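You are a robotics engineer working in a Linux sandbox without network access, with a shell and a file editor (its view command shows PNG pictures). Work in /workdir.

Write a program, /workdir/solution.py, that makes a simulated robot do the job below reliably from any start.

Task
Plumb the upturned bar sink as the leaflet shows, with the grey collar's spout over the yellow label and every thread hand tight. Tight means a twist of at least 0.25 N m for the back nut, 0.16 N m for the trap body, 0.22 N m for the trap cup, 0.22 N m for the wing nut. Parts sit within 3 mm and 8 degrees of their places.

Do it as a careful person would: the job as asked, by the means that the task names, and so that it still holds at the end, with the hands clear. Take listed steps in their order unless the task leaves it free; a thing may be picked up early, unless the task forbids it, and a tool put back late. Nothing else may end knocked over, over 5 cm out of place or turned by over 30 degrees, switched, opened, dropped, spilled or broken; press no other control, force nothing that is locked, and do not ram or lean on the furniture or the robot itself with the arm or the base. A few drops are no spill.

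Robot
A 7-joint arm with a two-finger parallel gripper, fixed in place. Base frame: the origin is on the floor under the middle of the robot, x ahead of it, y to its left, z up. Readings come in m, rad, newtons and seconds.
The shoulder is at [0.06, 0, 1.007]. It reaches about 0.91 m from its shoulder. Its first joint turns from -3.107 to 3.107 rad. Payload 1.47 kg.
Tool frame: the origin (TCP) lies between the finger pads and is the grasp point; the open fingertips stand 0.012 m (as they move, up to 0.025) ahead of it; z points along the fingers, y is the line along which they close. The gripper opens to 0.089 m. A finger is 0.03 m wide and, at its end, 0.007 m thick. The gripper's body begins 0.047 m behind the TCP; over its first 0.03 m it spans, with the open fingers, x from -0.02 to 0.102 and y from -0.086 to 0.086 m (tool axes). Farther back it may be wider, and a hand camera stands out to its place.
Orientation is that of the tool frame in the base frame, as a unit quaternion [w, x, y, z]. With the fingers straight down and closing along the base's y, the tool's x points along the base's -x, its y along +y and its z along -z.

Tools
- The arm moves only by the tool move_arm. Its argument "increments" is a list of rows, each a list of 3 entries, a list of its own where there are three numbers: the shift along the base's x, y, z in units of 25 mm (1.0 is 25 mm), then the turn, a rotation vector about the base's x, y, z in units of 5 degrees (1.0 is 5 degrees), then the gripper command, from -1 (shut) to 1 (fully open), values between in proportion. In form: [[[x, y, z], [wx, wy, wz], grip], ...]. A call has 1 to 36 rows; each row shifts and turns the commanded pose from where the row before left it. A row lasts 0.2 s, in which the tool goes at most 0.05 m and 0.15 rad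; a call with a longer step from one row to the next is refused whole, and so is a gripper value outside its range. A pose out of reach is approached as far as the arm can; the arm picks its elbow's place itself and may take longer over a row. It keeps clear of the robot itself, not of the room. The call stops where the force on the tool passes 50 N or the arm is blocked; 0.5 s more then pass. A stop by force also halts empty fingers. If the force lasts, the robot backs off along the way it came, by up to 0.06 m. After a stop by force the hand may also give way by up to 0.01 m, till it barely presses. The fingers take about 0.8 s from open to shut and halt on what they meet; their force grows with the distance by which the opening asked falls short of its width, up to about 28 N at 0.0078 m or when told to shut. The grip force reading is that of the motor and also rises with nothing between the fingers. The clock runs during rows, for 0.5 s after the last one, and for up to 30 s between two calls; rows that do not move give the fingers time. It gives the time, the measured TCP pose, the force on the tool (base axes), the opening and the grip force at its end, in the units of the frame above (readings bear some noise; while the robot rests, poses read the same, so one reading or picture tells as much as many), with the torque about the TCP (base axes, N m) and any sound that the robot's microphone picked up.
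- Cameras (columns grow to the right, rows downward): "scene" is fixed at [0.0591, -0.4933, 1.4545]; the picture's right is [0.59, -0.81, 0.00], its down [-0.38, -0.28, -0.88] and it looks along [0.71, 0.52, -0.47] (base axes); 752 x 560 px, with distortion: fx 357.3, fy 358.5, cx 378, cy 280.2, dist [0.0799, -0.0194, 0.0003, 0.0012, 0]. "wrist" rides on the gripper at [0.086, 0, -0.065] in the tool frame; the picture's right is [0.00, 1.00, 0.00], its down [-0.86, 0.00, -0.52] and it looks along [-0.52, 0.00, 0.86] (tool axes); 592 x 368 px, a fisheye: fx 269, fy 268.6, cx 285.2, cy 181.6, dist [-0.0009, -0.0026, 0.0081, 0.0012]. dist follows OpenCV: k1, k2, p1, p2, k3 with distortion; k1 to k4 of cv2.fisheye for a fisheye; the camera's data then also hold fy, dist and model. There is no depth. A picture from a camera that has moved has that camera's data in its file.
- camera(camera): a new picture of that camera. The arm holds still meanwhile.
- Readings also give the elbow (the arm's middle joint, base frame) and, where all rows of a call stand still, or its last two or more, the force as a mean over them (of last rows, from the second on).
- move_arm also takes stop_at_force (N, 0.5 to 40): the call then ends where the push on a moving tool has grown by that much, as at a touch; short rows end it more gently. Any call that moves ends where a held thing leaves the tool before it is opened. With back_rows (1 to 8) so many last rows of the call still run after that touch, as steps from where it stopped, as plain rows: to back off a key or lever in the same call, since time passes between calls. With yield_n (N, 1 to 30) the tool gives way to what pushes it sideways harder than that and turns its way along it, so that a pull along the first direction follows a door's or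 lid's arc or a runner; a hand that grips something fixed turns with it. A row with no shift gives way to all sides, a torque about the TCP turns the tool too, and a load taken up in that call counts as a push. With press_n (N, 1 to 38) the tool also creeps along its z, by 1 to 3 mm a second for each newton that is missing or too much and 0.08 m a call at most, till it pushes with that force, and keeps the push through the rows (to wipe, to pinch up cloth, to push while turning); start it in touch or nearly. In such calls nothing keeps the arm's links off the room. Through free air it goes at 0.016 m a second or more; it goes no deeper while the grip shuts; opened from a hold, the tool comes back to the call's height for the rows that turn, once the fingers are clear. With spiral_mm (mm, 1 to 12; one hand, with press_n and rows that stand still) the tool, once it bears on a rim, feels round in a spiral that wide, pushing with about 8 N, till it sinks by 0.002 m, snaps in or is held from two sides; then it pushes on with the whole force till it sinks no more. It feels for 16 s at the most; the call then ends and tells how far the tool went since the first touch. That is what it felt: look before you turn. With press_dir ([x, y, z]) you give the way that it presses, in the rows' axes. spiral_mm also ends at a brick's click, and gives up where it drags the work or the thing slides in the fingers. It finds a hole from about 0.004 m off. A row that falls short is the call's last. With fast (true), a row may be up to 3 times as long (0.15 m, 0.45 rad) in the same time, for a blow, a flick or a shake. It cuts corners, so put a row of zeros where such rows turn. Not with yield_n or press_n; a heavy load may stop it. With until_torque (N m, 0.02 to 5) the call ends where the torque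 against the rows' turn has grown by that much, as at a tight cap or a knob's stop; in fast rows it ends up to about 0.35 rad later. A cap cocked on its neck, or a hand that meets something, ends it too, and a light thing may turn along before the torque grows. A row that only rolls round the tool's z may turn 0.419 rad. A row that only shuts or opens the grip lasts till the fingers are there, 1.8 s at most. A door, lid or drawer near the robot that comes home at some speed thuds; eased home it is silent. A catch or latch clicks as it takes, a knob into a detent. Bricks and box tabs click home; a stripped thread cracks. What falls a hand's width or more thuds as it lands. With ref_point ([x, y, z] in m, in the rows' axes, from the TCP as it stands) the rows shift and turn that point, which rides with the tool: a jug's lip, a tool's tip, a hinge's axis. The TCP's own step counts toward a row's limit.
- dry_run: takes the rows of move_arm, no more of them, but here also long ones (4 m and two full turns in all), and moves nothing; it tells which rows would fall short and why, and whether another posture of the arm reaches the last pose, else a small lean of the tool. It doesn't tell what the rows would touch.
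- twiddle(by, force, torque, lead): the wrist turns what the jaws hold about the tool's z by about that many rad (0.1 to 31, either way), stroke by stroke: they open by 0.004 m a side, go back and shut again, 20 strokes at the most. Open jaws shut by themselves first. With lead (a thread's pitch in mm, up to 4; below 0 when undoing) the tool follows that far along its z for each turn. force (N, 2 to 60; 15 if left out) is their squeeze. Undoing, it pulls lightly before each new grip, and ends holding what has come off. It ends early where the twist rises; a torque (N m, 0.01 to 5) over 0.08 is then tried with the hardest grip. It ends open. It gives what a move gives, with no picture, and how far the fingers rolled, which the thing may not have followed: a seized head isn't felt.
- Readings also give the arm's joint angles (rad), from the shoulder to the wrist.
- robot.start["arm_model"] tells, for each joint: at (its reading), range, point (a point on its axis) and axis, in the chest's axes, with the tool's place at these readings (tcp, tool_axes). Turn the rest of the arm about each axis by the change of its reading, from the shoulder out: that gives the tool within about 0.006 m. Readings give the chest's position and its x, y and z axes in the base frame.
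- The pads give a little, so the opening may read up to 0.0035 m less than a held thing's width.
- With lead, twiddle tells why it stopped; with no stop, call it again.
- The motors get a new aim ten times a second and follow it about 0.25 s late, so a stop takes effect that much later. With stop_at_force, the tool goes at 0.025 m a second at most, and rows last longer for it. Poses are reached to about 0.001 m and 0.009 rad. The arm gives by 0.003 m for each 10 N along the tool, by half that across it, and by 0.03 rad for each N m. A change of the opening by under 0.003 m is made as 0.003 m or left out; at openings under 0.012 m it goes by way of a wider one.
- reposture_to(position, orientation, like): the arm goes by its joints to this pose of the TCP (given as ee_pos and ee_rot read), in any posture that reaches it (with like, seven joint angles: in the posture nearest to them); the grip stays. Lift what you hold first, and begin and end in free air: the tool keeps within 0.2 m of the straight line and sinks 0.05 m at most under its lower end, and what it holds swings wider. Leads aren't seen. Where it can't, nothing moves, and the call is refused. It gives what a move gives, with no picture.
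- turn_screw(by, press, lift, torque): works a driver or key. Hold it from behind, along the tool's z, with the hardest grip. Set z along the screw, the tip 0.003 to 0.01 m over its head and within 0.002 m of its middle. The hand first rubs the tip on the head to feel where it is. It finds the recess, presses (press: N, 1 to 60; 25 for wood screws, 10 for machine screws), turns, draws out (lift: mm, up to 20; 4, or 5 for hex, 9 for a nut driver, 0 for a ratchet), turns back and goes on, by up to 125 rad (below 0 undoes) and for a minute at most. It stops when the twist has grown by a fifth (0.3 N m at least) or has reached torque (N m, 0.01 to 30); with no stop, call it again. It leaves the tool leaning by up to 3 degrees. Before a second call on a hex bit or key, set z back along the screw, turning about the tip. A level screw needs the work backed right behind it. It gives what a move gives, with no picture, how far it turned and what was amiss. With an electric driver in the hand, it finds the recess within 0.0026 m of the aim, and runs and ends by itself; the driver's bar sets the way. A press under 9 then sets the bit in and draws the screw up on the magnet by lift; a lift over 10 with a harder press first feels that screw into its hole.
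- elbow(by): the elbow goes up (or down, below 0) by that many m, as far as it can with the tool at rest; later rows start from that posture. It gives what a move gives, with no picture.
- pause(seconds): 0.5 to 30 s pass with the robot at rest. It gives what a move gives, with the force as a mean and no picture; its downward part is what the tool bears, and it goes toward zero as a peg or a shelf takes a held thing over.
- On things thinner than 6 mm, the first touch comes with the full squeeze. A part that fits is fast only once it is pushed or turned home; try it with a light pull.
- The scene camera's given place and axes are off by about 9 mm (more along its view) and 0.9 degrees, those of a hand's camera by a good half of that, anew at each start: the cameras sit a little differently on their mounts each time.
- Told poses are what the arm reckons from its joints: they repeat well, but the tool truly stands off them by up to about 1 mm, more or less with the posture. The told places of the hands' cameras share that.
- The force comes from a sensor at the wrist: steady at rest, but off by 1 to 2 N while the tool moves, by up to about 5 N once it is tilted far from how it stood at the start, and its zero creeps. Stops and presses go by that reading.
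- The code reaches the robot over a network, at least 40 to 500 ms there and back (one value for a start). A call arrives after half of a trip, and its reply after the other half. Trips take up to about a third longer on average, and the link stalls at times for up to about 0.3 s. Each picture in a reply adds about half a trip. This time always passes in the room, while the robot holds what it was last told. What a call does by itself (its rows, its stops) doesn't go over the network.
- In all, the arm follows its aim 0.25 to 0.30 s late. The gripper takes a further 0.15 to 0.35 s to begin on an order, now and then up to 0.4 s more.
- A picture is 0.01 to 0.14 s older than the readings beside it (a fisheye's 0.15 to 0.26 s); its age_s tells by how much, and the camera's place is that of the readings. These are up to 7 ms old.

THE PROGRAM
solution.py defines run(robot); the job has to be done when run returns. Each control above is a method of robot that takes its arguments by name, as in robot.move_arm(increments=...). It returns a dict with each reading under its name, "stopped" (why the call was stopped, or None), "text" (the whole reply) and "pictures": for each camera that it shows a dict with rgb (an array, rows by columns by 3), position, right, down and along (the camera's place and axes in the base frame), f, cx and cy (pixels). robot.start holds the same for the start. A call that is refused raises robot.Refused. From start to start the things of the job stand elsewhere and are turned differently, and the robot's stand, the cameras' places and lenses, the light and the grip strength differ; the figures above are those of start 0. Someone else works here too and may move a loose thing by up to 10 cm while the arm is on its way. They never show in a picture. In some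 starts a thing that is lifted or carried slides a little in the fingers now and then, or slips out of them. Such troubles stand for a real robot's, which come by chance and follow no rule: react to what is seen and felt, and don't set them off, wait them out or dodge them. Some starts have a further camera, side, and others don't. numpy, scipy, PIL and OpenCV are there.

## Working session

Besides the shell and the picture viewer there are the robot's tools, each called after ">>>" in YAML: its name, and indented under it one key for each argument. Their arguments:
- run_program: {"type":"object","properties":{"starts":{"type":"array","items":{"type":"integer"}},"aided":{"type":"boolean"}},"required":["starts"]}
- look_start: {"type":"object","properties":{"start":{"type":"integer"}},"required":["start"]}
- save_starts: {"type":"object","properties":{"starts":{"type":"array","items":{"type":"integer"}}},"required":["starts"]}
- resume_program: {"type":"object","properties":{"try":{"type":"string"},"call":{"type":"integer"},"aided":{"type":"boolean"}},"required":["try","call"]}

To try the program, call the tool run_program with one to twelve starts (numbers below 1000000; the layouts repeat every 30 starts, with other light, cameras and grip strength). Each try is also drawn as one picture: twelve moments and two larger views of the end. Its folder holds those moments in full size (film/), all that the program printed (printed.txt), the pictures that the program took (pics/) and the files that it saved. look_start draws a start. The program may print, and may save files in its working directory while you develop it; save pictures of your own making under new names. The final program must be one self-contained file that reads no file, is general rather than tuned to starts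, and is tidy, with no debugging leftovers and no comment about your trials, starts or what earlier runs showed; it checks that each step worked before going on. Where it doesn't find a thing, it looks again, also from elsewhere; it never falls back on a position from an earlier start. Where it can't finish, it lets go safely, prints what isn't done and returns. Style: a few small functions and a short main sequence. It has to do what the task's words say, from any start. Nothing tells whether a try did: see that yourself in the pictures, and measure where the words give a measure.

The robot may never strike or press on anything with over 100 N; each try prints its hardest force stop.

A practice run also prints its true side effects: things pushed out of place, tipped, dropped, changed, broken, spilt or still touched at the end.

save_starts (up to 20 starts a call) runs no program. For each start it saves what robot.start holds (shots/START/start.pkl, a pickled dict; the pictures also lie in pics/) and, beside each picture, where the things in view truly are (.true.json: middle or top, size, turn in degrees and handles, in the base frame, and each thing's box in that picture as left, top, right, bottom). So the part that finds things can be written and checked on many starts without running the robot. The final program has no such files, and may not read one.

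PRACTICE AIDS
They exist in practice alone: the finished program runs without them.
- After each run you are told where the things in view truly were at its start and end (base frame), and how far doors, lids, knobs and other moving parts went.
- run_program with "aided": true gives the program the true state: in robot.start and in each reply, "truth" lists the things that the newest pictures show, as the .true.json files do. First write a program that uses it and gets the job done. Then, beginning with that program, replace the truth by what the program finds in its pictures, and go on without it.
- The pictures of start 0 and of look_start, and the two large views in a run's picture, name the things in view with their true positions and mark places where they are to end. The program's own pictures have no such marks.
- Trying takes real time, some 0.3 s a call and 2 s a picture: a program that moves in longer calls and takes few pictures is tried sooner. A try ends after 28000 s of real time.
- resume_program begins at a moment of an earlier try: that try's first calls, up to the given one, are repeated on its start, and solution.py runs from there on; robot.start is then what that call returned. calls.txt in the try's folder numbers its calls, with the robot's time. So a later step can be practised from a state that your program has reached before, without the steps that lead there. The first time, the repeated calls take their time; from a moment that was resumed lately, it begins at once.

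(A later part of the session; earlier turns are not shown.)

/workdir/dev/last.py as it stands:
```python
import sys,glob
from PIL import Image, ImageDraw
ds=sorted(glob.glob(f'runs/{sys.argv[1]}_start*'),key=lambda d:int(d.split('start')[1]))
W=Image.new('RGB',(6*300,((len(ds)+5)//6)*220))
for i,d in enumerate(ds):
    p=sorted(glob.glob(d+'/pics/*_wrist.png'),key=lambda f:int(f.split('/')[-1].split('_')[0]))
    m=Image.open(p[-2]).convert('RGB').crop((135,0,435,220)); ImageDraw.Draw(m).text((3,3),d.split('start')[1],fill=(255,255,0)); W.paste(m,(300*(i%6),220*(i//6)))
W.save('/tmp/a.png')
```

```bash
cd /workdir && grep -E "^@@|took|pick_up>.*grip|rake wing" runs/087_start514/log.txt | cut -c1-150; for f in drops drops2 drops3 drops4; do echo "== $f"; head -24 dev/$f.py | cut -c1-200; done; cat dev/dr.sh
```

```text
79 448.2 pick_up>pick_up>grip mov [0.4913, 0.0954, 0.7864] y1.77 t34 j-2.33 F[0.7, -3.3, 1.5] T0.12 o0.0043 g24.5 
## took wing nut  at [0.4799 0.1173 0.744 ] yaw 124.1 ERR [-3.1 -0.7 -2. ] -163.9 tilt 11
109 508.1 pick_up>pick_up>grip mov [0.5631, -0.1472, 0.7695] y-1.34 t0 j1.05 F[0.5, 0.1, 0.3] T-0.02 o0.0181 g26.9 
## took wing nut  at [ 0.5631 -0.1469  0.74  ] yaw -77.1 ERR [ 0.1 -0.9 -0. ] 176.9 tilt 0
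@@ RESULT True
== drops

_pick2=pick_up; _dropped=set(); _rng=np.random.default_rng()
_ODDS={'blue washer':.6,'clamp disc':.2,'wing nut':.7,'lower black gasket':.5,'upper black gasket':.3,'overflow collar':.2,'back nut':.2,'trap body':.5,'red seal':.5,'dip tube':.7,'trap cup':.7}
def pick_up(bench,step):
    _pick2(bench,step); name=step.part.name
    if name not in _dropped:
        _dropped.add(name)
        if _rng.random()<_ODDS[name]:
            arm=bench.arm; h=_rng.uniform(0.03,0.1); d=_rng.uniform(-0.015,0.015,2)
            arm.go(raised(arm.aim,0.02)); arm.go(frame(d)@raised(arm.aim,h-0.02)); w=arm.width; arm.grip(bench.held.opening+0.004); arm.go(raised(arm.aim,0.03)); arm.grip(w)
            raise Trouble(f'INJECTED DROP {h:.2f}')
== drops2

_bring=bring; _dropped=set(); _rng=np.random.default_rng()
_ODDS={'blue washer':.25,'clamp disc':.3,'wing nut':.4,'lower black gasket':.35,'upper black gasket':.35,'overflow collar':.4,'back nut':.4,'trap body':.35,'red seal':.4,'dip tube':.4,'trap cup':.4}
def bring(bench,*goals):
    hold=bench.held; arm=bench.arm
    if hold and hold.part.name not in _dropped and _rng.random()<_ODDS[hold.part.name]:
        _dropped.add(hold.part.name)
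        way=next(filter(None,(low_way(bench,goals[-1],bow) for bow in (0,0.1,0.2))),None)
        if way:
            k=_rng.integers(1,len(way)); arm.go(way[0][0],step=0.025)
            for pose,joints in way[1:k+1]: arm.swing(pose,joints)
            w=arm.width; arm.grip(hold.opening+0.004); arm.go(raised(arm.aim,0.02)); arm.grip(w)
            raise Trouble(f'INJECTED DROP {k}/{len(way)-1} at {np.round(arm.aim[:3,3],3)}')
    _bring(bench,*goals)
== drops3

_line_up=line_up; _dropped=set(); _rng=np.random.default_rng()
_ODDS={'clamp disc':.6,'overflow collar':.6,'back nut':.6,'trap body':.5,'dip tube':.7,'trap cup':.7}
def line_up(bench,step):
    hold=bench.held; arm=bench.arm
    if hold.part.name not in _dropped and _rng.random()<_ODDS.get(hold.part.name,0):
        _dropped.add(hold.part.name)
        for _ in range(200):
            p=carry(bench.poses[SINK],(_rng.uniform(-0.11,0.18),_rng.uniform(-0.11,0.11),0.125))
            tool=hold.tool(p,arm.bearing(p)+_rng.uniform(-1.5,1.5))
            if arm.reaches(tool) and bench.clearance(np.vstack([arm.balls(tool,hold.opening+0.004),hold.corners(tool)]))>0.004:
                bring(bench,tool)
                w=arm.width; arm.grip(hold.opening+0.004); arm.go(raised(arm.aim,0.04)); arm.grip(w)
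                raise Trouble(f'INJECTED DROP at {np.round(carry(inv(bench.poses[SINK]),p),3)}')
    return _line_up(bench,step)
== drops4

_line_up=line_up; _dropped=[]; _rng=np.random.default_rng()
del STEPS[3:]
ATTEMPTS=12
def line_up(bench,step):
    hold=bench.held; arm=bench.arm
    if _dropped.count(hold.part.name)<{'blue washer':1,'clamp disc':3,'wing nut':2}[hold.part.name]:
        _dropped.append(hold.part.name)
        for _ in range(200):
            p=carry(bench.poses[SINK],(_rng.uniform(0.11,0.185),_rng.uniform(-0.11,0.11),_rng.uniform(0.05,0.11)))
            tool=hold.tool(p,heading(bench.poses[SINK])+_rng.uniform(-1,1))
            if arm.reaches(tool) and bench.clearance(np.vstack([arm.balls(tool,hold.opening+0.004),hold.corners(tool)]))>0.004:
                bring(bench,tool)
                w=arm.width; arm.grip(hold.opening+0.004); arm.go(raised(arm.aim,0.04)); arm.grip(w)
                raise Trouble(f'INJECTED DROP at {np.round(carry(inv(bench.poses[SINK]),p),3)}')
    return _line_up(bench,step)
for d in runs/$1_*; do echo $d; grep -h "## took \|^@@" $d/log.txt | sed 's/## took.*tilt /t/; s/@@ [a-z ]*: /! /; s/@@ //' | cut -c1-40 | tr '\n' ' '; echo; done; date
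```

```bash
cd /workdir && python3 dev/final.py && grep -nE "note\(|open\(|truth|pickle|imwrite" solution.py; awk 'length>130' solution.py | cut -c1-60; cp solution.py /tmp/final_088.py; rm -rf /tmp/src_088; cp -r src /tmp/src_088
```

```text
unused in refine {'mount'}
long holds 30
1699 lines
```

>>> run_program:
  starts: [720000,720001,720002,720003,720004,720005,720006,720007,720008,720009,720010,720011]

```text
start 720000: the program ran to its end; ended at 1509 s after 868 calls; force stops 0; side effects: none; picture: runs/088_start720000/film.png
truly, at the start (base frame, m): bar sink middle [0.669, 0.109, 0.818], turned 85.0 degrees; black gasket middle [0.462, 0.439, 0.758], turned -86.0 degrees; overflow collar middle [0.688, 0.331, 0.749], turned -160.0 degrees; black gasket middle [0.468, 0.363, 0.758], turned -86.0 degrees; dip tube middle [0.599, -0.136, 0.777], turned 4.0 degrees; red seal middle [0.538, 0.445, 0.758], turned -86.0 degrees; blue washer middle [0.543, 0.369, 0.758], turned -86.0 degrees; clamp disc middle [0.66, -0.232, 0.744], turned -144.0 degrees; back nut middle [0.677, 0.454, 0.746], turned 168.0 degrees; trap body middle [0.706, -0.114, 0.765], turned 11.0 degrees; trap cup middle [0.507, -0.146, 0.768], turned 95.0 degrees; wing nut middle [0.483, -0.233, 0.75], turned 23.0 degrees
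truly, at the end (base frame, m): bar sink middle [0.669, 0.109, 0.818], turned 85.0 degrees; black gasket middle [0.667, 0.074, 0.865], turned 109.0 degrees; overflow collar middle [0.665, 0.06, 0.854], turned 85.0 degrees; black gasket middle [0.667, 0.074, 0.842], turned 111.0 degrees; dip tube middle [0.667, 0.074, 0.944], turned 82.0 degrees; red seal middle [0.666, 0.075, 0.942], turned 108.0 degrees; blue washer middle [0.679, 0.219, 0.746], turned -97.0 degrees; clamp disc middle [0.678, 0.218, 0.752], turned -19.0 degrees; back nut middle [0.666, 0.074, 0.874], turned 29.0 degrees; trap body middle [0.65, 0.075, 0.919], turned 85.0 degrees; trap cup middle [0.666, 0.074, 0.973], turned 142.0 degrees; wing nut middle [0.678, 0.218, 0.767], turned 105.0 degrees
All parts are fitted.

start 720001: the program ran to its end; ended at 1587 s after 853 calls; force stops 0; side effects: none; picture: runs/088_start720001/film.png
truly, at the start (base frame, m): bar sink middle [0.474, 0.238, 0.818], turned -89.0 degrees; black gasket middle [0.402, 0.537, 0.758], turned -91.0 degrees; overflow collar middle [0.52, 0.653, 0.749], turned -38.0 degrees; black gasket middle [0.4, 0.461, 0.758], turned -91.0 degrees; dip tube middle [0.329, 0.042, 0.777], turned -28.0 degrees; red seal middle [0.478, 0.535, 0.758], turned -91.0 degrees; blue washer middle [0.476, 0.459, 0.758], turned -91.0 degrees; clamp disc middle [0.608, -0.094, 0.744], turned -147.0 degrees; back nut middle [0.41, 0.627, 0.746], turned -99.0 degrees; trap body middle [0.653, 0.155, 0.765], turned -93.0 degrees; trap cup middle [0.782, 0.008, 0.768], turned 150.0 degrees; wing nut middle [0.479, -0.048, 0.75], turned 82.0 degrees
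truly, at the end (base frame, m): bar sink middle [0.473, 0.237, 0.818], turned -89.0 degrees; black gasket middle [0.474, 0.273, 0.865], turned 103.0 degrees; overflow collar middle [0.473, 0.286, 0.854], turned -90.0 degrees; black gasket middle [0.473, 0.272, 0.842], turned 100.0 degrees; dip tube middle [0.473, 0.273, 0.944], turned 18.0 degrees; red seal middle [0.474, 0.273, 0.942], turned 97.0 degrees; blue washer middle [0.475, 0.127, 0.746], turned 90.0 degrees; clamp disc middle [0.475, 0.127, 0.752], turned 135.0 degrees; back nut middle [0.473, 0.272, 0.874], turned -90.0 degrees; trap body middle [0.489, 0.272, 0.919], turned -89.0 degrees; trap cup middle [0.473, 0.272, 0.973], turned -161.0 degrees; wing nut middle [0.475, 0.127, 0.767], turned 106.0 degrees; seal rest middle [0.439, 0.498, 0.748], turned -91.0 degrees
All parts are fitted.

start 720002: the program ran to its end; ended at 1292 s after 777 calls; force stops 0; side effects: none; picture: runs/088_start720002/film.png
truly, at the start (base frame, m): bar sink middle [0.501, 0.09, 0.818], turned 87.0 degrees; black gasket middle [0.408, 0.419, 0.758], turned -102.0 degrees; overflow collar middle [0.541, 0.532, 0.749], turned -22.0 degrees; black gasket middle [0.392, 0.345, 0.758], turned -102.0 degrees; dip tube middle [0.334, -0.092, 0.777], turned 163.0 degrees; red seal middle [0.482, 0.404, 0.758], turned -102.0 degrees; blue washer middle [0.467, 0.329, 0.758], turned -102.0 degrees; clamp disc middle [0.392, -0.16, 0.744], turned 9.0 degrees; back nut middle [0.575, 0.403, 0.746], turned -177.0 degrees; trap body middle [0.495, -0.285, 0.765], turned -48.0 degrees; trap cup middle [0.498, -0.154, 0.768], turned 141.0 degrees; wing nut middle [0.329, 0.22, 0.75], turned 54.0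 degrees; seal rest middle [0.437, 0.374, 0.748], turned -102.0 degrees
truly, at the end (base frame, m): bar sink middle [0.501, 0.09, 0.818], turned 87.0 degrees; black gasket middle [0.5, 0.055, 0.865], turned 112.0 degrees; overflow collar middle [0.498, 0.042, 0.854], turned 87.0 degrees; black gasket middle [0.5, 0.055, 0.842], turned 107.0 degrees; red seal middle [0.5, 0.055, 0.942], turned 66.0 degrees; clamp disc middle [0.506, 0.199, 0.752], turned 122.0 degrees; back nut middle [0.499, 0.055, 0.874], turned 74.0 degrees; trap body middle [0.484, 0.055, 0.919], turned 87.0 degrees; trap cup middle [0.499, 0.055, 0.973], turned -140.0 degrees; wing nut middle [0.506, 0.2, 0.767], turned -72.0 degrees; waste leaflet middle [0.772, 0.156, 0.873], turned -94.0 degrees
All parts are fitted.

start 720003: the program ran to its end; ended at 1363 s after 778 calls; force stops 0; side effects: none; picture: runs/088_start720003/film.png
truly, at the start (base frame, m): bar sink middle [0.527, 0.145, 0.818], turned -90.0 degrees; black gasket middle [0.437, 0.473, 0.758], turned -116.0 degrees; overflow collar middle [0.708, 0.349, 0.749], turned -48.0 degrees; black gasket middle [0.404, 0.405, 0.758], turned -116.0 degrees; dip tube middle [0.56, -0.073, 0.777], turned -10.0 degrees; red seal middle [0.506, 0.44, 0.758], turned -116.0 degrees; blue washer middle [0.473, 0.372, 0.758], turned -116.0 degrees; clamp disc middle [0.724, -0.095, 0.744], turned 132.0 degrees; back nut middle [0.35, 0.249, 0.746], turned 161.0 degrees; trap body middle [0.733, 0.086, 0.765], turned 14.0 degrees; trap cup middle [0.457, -0.198, 0.768], turned 111.0 degrees; wing nut middle [0.355, 0.078, 0.75], turned -19.0 degrees; seal rest middle [0.455, 0.422, 0.748], turned -116.0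 degrees
truly, at the end (base frame, m): bar sink middle [0.527, 0.145, 0.818], turned -90.0 degrees; black gasket middle [0.528, 0.181, 0.865], turned 98.0 degrees; overflow collar middle [0.527, 0.194, 0.854], turned -91.0 degrees; black gasket middle [0.528, 0.181, 0.842], turned 134.0 degrees; dip tube middle [0.528, 0.18, 0.944], turned 80.0 degrees; red seal middle [0.528, 0.179, 0.942], turned 91.0 degrees; blue washer middle [0.527, 0.034, 0.746], turned 90.0 degrees; clamp disc middle [0.527, 0.036, 0.752], turned 45.0 degrees; back nut middle [0.527, 0.18, 0.874], turned 102.0 degrees; trap body middle [0.543, 0.18, 0.919], turned -91.0 degrees; trap cup middle [0.527, 0.18, 0.973], turned -149.0 degrees; wing nut middle [0.527, 0.035, 0.767], turned -65.0 degrees
All parts are fitted.

start 720004: the program ran to its end; ended at 1459 s after 853 calls; force stops 0; side effects: none; picture: runs/088_start720004/film.png
truly, at the start (base frame, m): bar sink middle [0.51, 0.199, 0.818], turned -88.0 degrees; black gasket middle [0.417, 0.499, 0.758], turned -97.0 degrees; overflow collar middle [0.456, 0.591, 0.749], turned -11.0 degrees; black gasket middle [0.408, 0.423, 0.758], turned -97.0 degrees; dip tube middle [0.637, -0.029, 0.777], turned -100.0 degrees; red seal middle [0.492, 0.49, 0.758], turned -97.0 degrees; blue washer middle [0.483, 0.414, 0.758], turned -97.0 degrees; clamp disc middle [0.69, 0.066, 0.744], turned -111.0 degrees; back nut middle [0.594, 0.494, 0.746], turned 178.0 degrees; trap body middle [0.472, -0.033, 0.765], turned 178.0 degrees; trap cup middle [0.374, -0.112, 0.768], turned -178.0 degrees; wing nut middle [0.586, -0.07, 0.75], turned 115.0 degrees
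truly, at the end (base frame, m): bar sink middle [0.51, 0.2, 0.818], turned -88.0 degrees; black gasket middle [0.509, 0.235, 0.865], turned 95.0 degrees; overflow collar middle [0.509, 0.248, 0.854], turned -89.0 degrees; black gasket middle [0.509, 0.236, 0.842], turned 135.0 degrees; red seal middle [0.51, 0.234, 0.942], turned 90.0 degrees; clamp disc middle [0.514, 0.09, 0.752], turned 159.0 degrees; back nut middle [0.509, 0.235, 0.874], turned -160.0 degrees; trap body middle [0.525, 0.235, 0.919], turned -89.0 degrees; trap cup middle [0.509, 0.235, 0.973], turned -108.0 degrees; wing nut middle [0.513, 0.09, 0.767], turned -74.0 degrees; seal rest middle [0.45, 0.457, 0.748], turned -97.0 degrees
All parts are fitted.

start 720005: the program ran to its end; ended at 1501 s after 877 calls; force stops 0; side effects: none; picture: runs/088_start720005/film.png
truly, at the start (base frame, m): bar sink middle [0.482, 0.12, 0.818], turned -90.0 degrees; black gasket middle [0.371, 0.468, 0.758], turned -86.0 degrees; overflow collar middle [0.555, 0.413, 0.749], turned 117.0 degrees; black gasket middle [0.377, 0.392, 0.758], turned -86.0 degrees; dip tube middle [0.681, 0.148, 0.777], turned 128.0 degrees; red seal middle [0.447, 0.474, 0.758], turned -86.0 degrees; blue washer middle [0.452, 0.398, 0.758], turned -86.0 degrees; clamp disc middle [0.649, -0.109, 0.744], turned -94.0 degrees; back nut middle [0.589, 0.547, 0.746], turned -132.0 degrees; trap body middle [0.507, -0.175, 0.765], turned -113.0 degrees; trap cup middle [0.353, -0.127, 0.768], turned -174.0 degrees; wing nut middle [0.324, 0.047, 0.75], turned -100.0 degrees; seal rest middle [0.412, 0.433, 0.748], turned -86.0 degrees
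truly, at the end (base frame, m): bar sink middle [0.482, 0.119, 0.818], turned -90.0 degrees; black gasket middle [0.481, 0.154, 0.865], turned 123.0 degrees; overflow collar middle [0.482, 0.167, 0.854], turned -89.0 degrees; black gasket middle [0.482, 0.154, 0.842], turned 117.0 degrees; dip tube middle [0.481, 0.153, 0.944], turned -130.0 degrees; red seal middle [0.481, 0.155, 0.942], turned 87.0 degrees; blue washer middle [0.483, 0.009, 0.746], turned 89.0 degrees; clamp disc middle [0.482, 0.009, 0.752], turned -172.0 degrees; back nut middle [0.481, 0.154, 0.874], turned 69.0 degrees; trap body middle [0.497, 0.154, 0.919], turned -88.0 degrees; trap cup middle [0.481, 0.154, 0.973], turned -107.0 degrees; wing nut middle [0.482, 0.009, 0.767], turned 105.0 degrees
wing nut: the fingers did not close on it
All parts are fitted.

start 720006: the program ran to its end; ended at 1431 s after 820 calls; force stops 0; side effects: none; picture: runs/088_start720006/film.png
truly, at the start (base frame, m): bar sink middle [0.616, 0.073, 0.818], turned 94.0 degrees; black gasket middle [0.542, 0.385, 0.758], turned -100.0 degrees; overflow collar middle [0.743, 0.331, 0.749], turned -142.0 degrees; black gasket middle [0.529, 0.311, 0.758], turned -100.0 degrees; dip tube middle [0.689, -0.233, 0.777], turned -48.0 degrees; red seal middle [0.616, 0.372, 0.758], turned -100.0 degrees; blue washer middle [0.603, 0.298, 0.758], turned -100.0 degrees; clamp disc middle [0.587, -0.261, 0.744], turned -141.0 degrees; back nut middle [0.418, 0.268, 0.746], turned 56.0 degrees; trap body middle [0.492, -0.207, 0.765], turned -82.0 degrees; trap cup middle [0.669, -0.151, 0.768], turned -130.0 degrees; wing nut middle [0.44, 0.054, 0.75], turned 112.0 degrees; seal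 rest middle [0.573, 0.342, 0.748], turned -100.0 degrees
truly, at the end (base frame, m): bar sink middle [0.616, 0.071, 0.818], turned 94.0 degrees; black gasket middle [0.619, 0.037, 0.842], turned 114.0 degrees; overflow collar middle [0.619, 0.022, 0.854], turned 93.0 degrees; black gasket middle [0.619, 0.037, 0.865], turned 109.0 degrees; dip tube middle [0.618, 0.037, 0.944], turned 71.0 degrees; red seal middle [0.619, 0.036, 0.942], turned 69.0 degrees; blue washer middle [0.607, 0.181, 0.746], turned -86.0 degrees; clamp disc middle [0.608, 0.181, 0.752], turned -21.0 degrees; back nut middle [0.618, 0.037, 0.874], turned -54.0 degrees; trap body middle [0.602, 0.035, 0.919], turned 94.0 degrees; trap cup middle [0.618, 0.037, 0.973], turned -21.0 degrees; wing nut middle [0.608, 0.181, 0.767], turned 126.0 degrees
All parts are fitted.

start 720007: the program ran to its end; ended at 1522 s after 783 calls; force stops 0; side effects: none; picture: runs/088_start720007/film.png
truly, at the start (base frame, m): bar sink middle [0.546, 0.181, 0.818], turned -2.0 degrees; black gasket middle [0.395, 0.435, 0.758], turned -92.0 degrees; overflow collar middle [0.615, 0.513, 0.749], turned -114.0 degrees; black gasket middle [0.393, 0.359, 0.758], turned -92.0 degrees; dip tube middle [0.502, -0.013, 0.777], turned -2.0 degrees; red seal middle [0.471, 0.433, 0.758], turned -92.0 degrees; blue washer middle [0.469, 0.357, 0.758], turned -92.0 degrees; clamp disc middle [0.345, 0.07, 0.744], turned 172.0 degrees; back nut middle [0.489, 0.544, 0.746], turned 178.0 degrees; trap body middle [0.493, -0.112, 0.765], turned 169.0 degrees; trap cup middle [0.586, -0.245, 0.768], turned 27.0 degrees; wing nut middle [0.697, -0.092, 0.75], turned -59.0 degrees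; seal rest middle [0.432, 0.396, 0.748], turned -92.0 degrees
truly, at the end (base frame, m): bar sink middle [0.547, 0.181, 0.818], turned -2.0 degrees; black gasket middle [0.512, 0.182, 0.865], turned 137.0 degrees; overflow collar middle [0.498, 0.182, 0.854], turned -2.0 degrees; black gasket middle [0.512, 0.182, 0.842], turned 137.0 degrees; dip tube middle [0.512, 0.182, 0.944], turned 81.0 degrees; red seal middle [0.513, 0.182, 0.942], turned 91.0 degrees; blue washer middle [0.656, 0.178, 0.746], turned -180.0 degrees; clamp disc middle [0.657, 0.177, 0.752], turned 178.0 degrees; back nut middle [0.512, 0.182, 0.874], turned 77.0 degrees; trap body middle [0.512, 0.197, 0.919], turned -3.0 degrees; trap cup middle [0.512, 0.182, 0.973], turned 128.0 degrees; wing nut middle [0.657, 0.177, 0.767], turned 11.0 degrees; seal rest middle [0.432, 0.396, 0.748], turned -92.0 degrees
All parts are fitted.

start 720008: the program ran to its end; ended at 1341 s after 785 calls; force stops 0; side effects: none; picture: runs/088_start720008/film.png
truly, at the start (base frame, m): bar sink middle [0.454, 0.063, 0.818], turned -167.0 degrees; black gasket middle [0.376, 0.346, 0.758], turned -73.0 degrees; overflow collar middle [0.632, 0.299, 0.749], turned 40.0 degrees; black gasket middle [0.399, 0.273, 0.758], turned -73.0 degrees; dip tube middle [0.696, -0.173, 0.777], turned -43.0 degrees; red seal middle [0.449, 0.369, 0.758], turned -73.0 degrees; blue washer middle [0.471, 0.296, 0.758], turned -73.0 degrees; clamp disc middle [0.679, 0.008, 0.744], turned -151.0 degrees; back nut middle [0.715, 0.448, 0.746], turned -3.0 degrees; trap body middle [0.458, -0.172, 0.765], turned -108.0 degrees; trap cup middle [0.574, -0.154, 0.768], turned 168.0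 degrees; wing nut middle [0.535, -0.288, 0.75], turned 146.0 degrees
truly, at the end (base frame, m): bar sink middle [0.453, 0.063, 0.818], turned -168.0 degrees; black gasket middle [0.487, 0.071, 0.865], turned 116.0 degrees; overflow collar middle [0.501, 0.073, 0.854], turned -169.0 degrees; black gasket middle [0.488, 0.071, 0.842], turned 118.0 degrees; dip tube middle [0.488, 0.07, 0.944], turned 77.0 degrees; red seal middle [0.488, 0.071, 0.942], turned 110.0 degrees; blue washer middle [0.346, 0.039, 0.746], turned 24.0 degrees; clamp disc middle [0.346, 0.04, 0.752], turned 53.0 degrees; back nut middle [0.487, 0.071, 0.874], turned -161.0 degrees; trap body middle [0.491, 0.055, 0.919], turned -166.0 degrees; trap cup middle [0.487, 0.071, 0.973], turned -79.0 degrees; wing nut middle [0.346, 0.039, 0.767], turned -149.0 degrees
All parts are fitted.

start 720009: the program ran to its end; ended at 1671 s after 987 calls; force stops 0; side effects: none; picture: runs/088_start720009/film.png
truly, at the start (base frame, m): bar sink middle [0.489, 0.124, 0.818], turned 1.0 degrees; black gasket middle [0.427, 0.387, 0.758], turned -90.0 degrees; overflow collar middle [0.69, 0.356, 0.749], turned 37.0 degrees; black gasket middle [0.427, 0.311, 0.758], turned -90.0 degrees; dip tube middle [0.654, -0.179, 0.777], turned -134.0 degrees; red seal middle [0.503, 0.387, 0.758], turned -90.0 degrees; blue washer middle [0.503, 0.311, 0.758], turned -90.0 degrees; clamp disc middle [0.499, -0.304, 0.744], turned -172.0 degrees; back nut middle [0.389, 0.504, 0.746], turned -68.0 degrees; trap body middle [0.467, -0.108, 0.765], turned -56.0 degrees; trap cup middle [0.608, -0.064, 0.768], turned -152.0 degrees; wing nut middle [0.385, -0.252, 0.75], turned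 -75.0 degrees
truly, at the end (base frame, m): bar sink middle [0.489, 0.124, 0.818], turned 1.0 degrees; black gasket middle [0.454, 0.124, 0.865], turned 95.0 degrees; overflow collar middle [0.441, 0.123, 0.854], turned 1.0 degrees; black gasket middle [0.455, 0.124, 0.842], turned 91.0 degrees; dip tube middle [0.454, 0.123, 0.944], turned -5.0 degrees; red seal middle [0.455, 0.124, 0.942], turned 83.0 degrees; blue washer middle [0.599, 0.127, 0.746], turned -179.0 degrees; clamp disc middle [0.6, 0.127, 0.752], turned -134.0 degrees; back nut middle [0.454, 0.123, 0.874], turned -180.0 degrees; trap body middle [0.454, 0.139, 0.919], turned 1.0 degrees; trap cup middle [0.454, 0.123, 0.973], turned -55.0 degrees; wing nut middle [0.599, 0.126, 0.767], turned 25.0 degrees; seal rest middle [0.465, 0.349, 0.748], turned -90.0 degrees
overflow collar: the fingers met something on the way down
overflow collar: the lift was stopped (stopped in row 2: the held thing left the tool; the commanded pose is now the measured one)
trap body: a move was stopped (the held thing left the tool; the commanded pose is now the measured one)
All parts are fitted.

start 720010: the program ran to its end; ended at 1430 s after 803 calls; force stops 0; side effects: none; picture: runs/088_start720010/film.png
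truly, at the start (base frame, m): bar sink middle [0.498, 0.193, 0.818], turned 179.0 degrees; black gasket middle [0.379, 0.477, 0.758], turned -96.0 degrees; overflow collar middle [0.583, 0.412, 0.749], turned -154.0 degrees; black gasket middle [0.371, 0.401, 0.758], turned -96.0 degrees; dip tube middle [0.611, -0.004, 0.777], turned 110.0 degrees; red seal middle [0.454, 0.469, 0.758], turned -96.0 degrees; blue washer middle [0.447, 0.393, 0.758], turned -96.0 degrees; clamp disc middle [0.585, -0.087, 0.744], turned 107.0 degrees; back nut middle [0.651, 0.513, 0.746], turned -156.0 degrees; trap body middle [0.32, -0.007, 0.765], turned -24.0 degrees; trap cup middle [0.351, -0.127, 0.768], turned 167.0 degrees; wing nut middle [0.637, -0.177, 0.75], turned -49.0 degrees; seal rest middle [0.413, 0.435, 0.748], turned -96.0 degrees
truly, at the end (base frame, m): bar sink middle [0.497, 0.192, 0.818], turned 179.0 degrees; black gasket middle [0.533, 0.191, 0.865], turned 129.0 degrees; overflow collar middle [0.546, 0.191, 0.854], turned 179.0 degrees; black gasket middle [0.533, 0.191, 0.842], turned 126.0 degrees; red seal middle [0.532, 0.192, 0.942], turned 88.0 degrees; clamp disc middle [0.387, 0.194, 0.752], turned -100.0 degrees; back nut middle [0.532, 0.191, 0.874], turned 170.0 degrees; trap body middle [0.532, 0.176, 0.919], turned 179.0 degrees; trap cup middle [0.532, 0.191, 0.973], turned -125.0 degrees; wing nut middle [0.387, 0.194, 0.767], turned 8.0 degrees; waste leaflet middle [0.839, 0.082, 0.873], turned -109.0 degrees
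All parts are fitted.

start 720011: the program ran to its end; ended at 1435 s after 880 calls; force stops 0; side effects: none; picture: runs/088_start720011/film.png
truly, at the start (base frame, m): bar sink middle [0.532, 0.154, 0.818], turned -87.0 degrees; black gasket middle [0.485, 0.478, 0.758], turned -85.0 degrees; overflow collar middle [0.736, 0.042, 0.749], turned -61.0 degrees; black gasket middle [0.491, 0.402, 0.758], turned -85.0 degrees; dip tube middle [0.676, -0.066, 0.777], turned 176.0 degrees; red seal middle [0.561, 0.484, 0.758], turned -85.0 degrees; blue washer middle [0.567, 0.408, 0.758], turned -85.0 degrees; clamp disc middle [0.597, -0.052, 0.744], turned 131.0 degrees; back nut middle [0.728, 0.357, 0.746], turned 176.0 degrees; trap body middle [0.404, -0.079, 0.765], turned -95.0 degrees; trap cup middle [0.391, -0.204, 0.768], turned -100.0 degrees; wing nut middle [0.463, -0.267, 0.75], turned -107.0 degrees
truly, at the end (base frame, m): bar sink middle [0.532, 0.155, 0.818], turned -87.0 degrees; black gasket middle [0.531, 0.19, 0.865], turned 93.0 degrees; overflow collar middle [0.529, 0.203, 0.854], turned -86.0 degrees; black gasket middle [0.531, 0.19, 0.842], turned 94.0 degrees; dip tube middle [0.53, 0.19, 0.944], turned -61.0 degrees; red seal middle [0.531, 0.19, 0.942], turned 84.0 degrees; clamp disc middle [0.536, 0.045, 0.752], turned 24.0 degrees; back nut middle [0.53, 0.19, 0.874], turned -150.0 degrees; trap body middle [0.546, 0.191, 0.919], turned -87.0 degrees; trap cup middle [0.53, 0.19, 0.973], turned -25.0 degrees; wing nut middle [0.537, 0.045, 0.767], turned 89.0 degrees
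overflow collar: the fingers did not close on it
All parts are fitted.
```

```bash
cd /workdir && python3 dev/last.py 088
```

```text
(no output)
```

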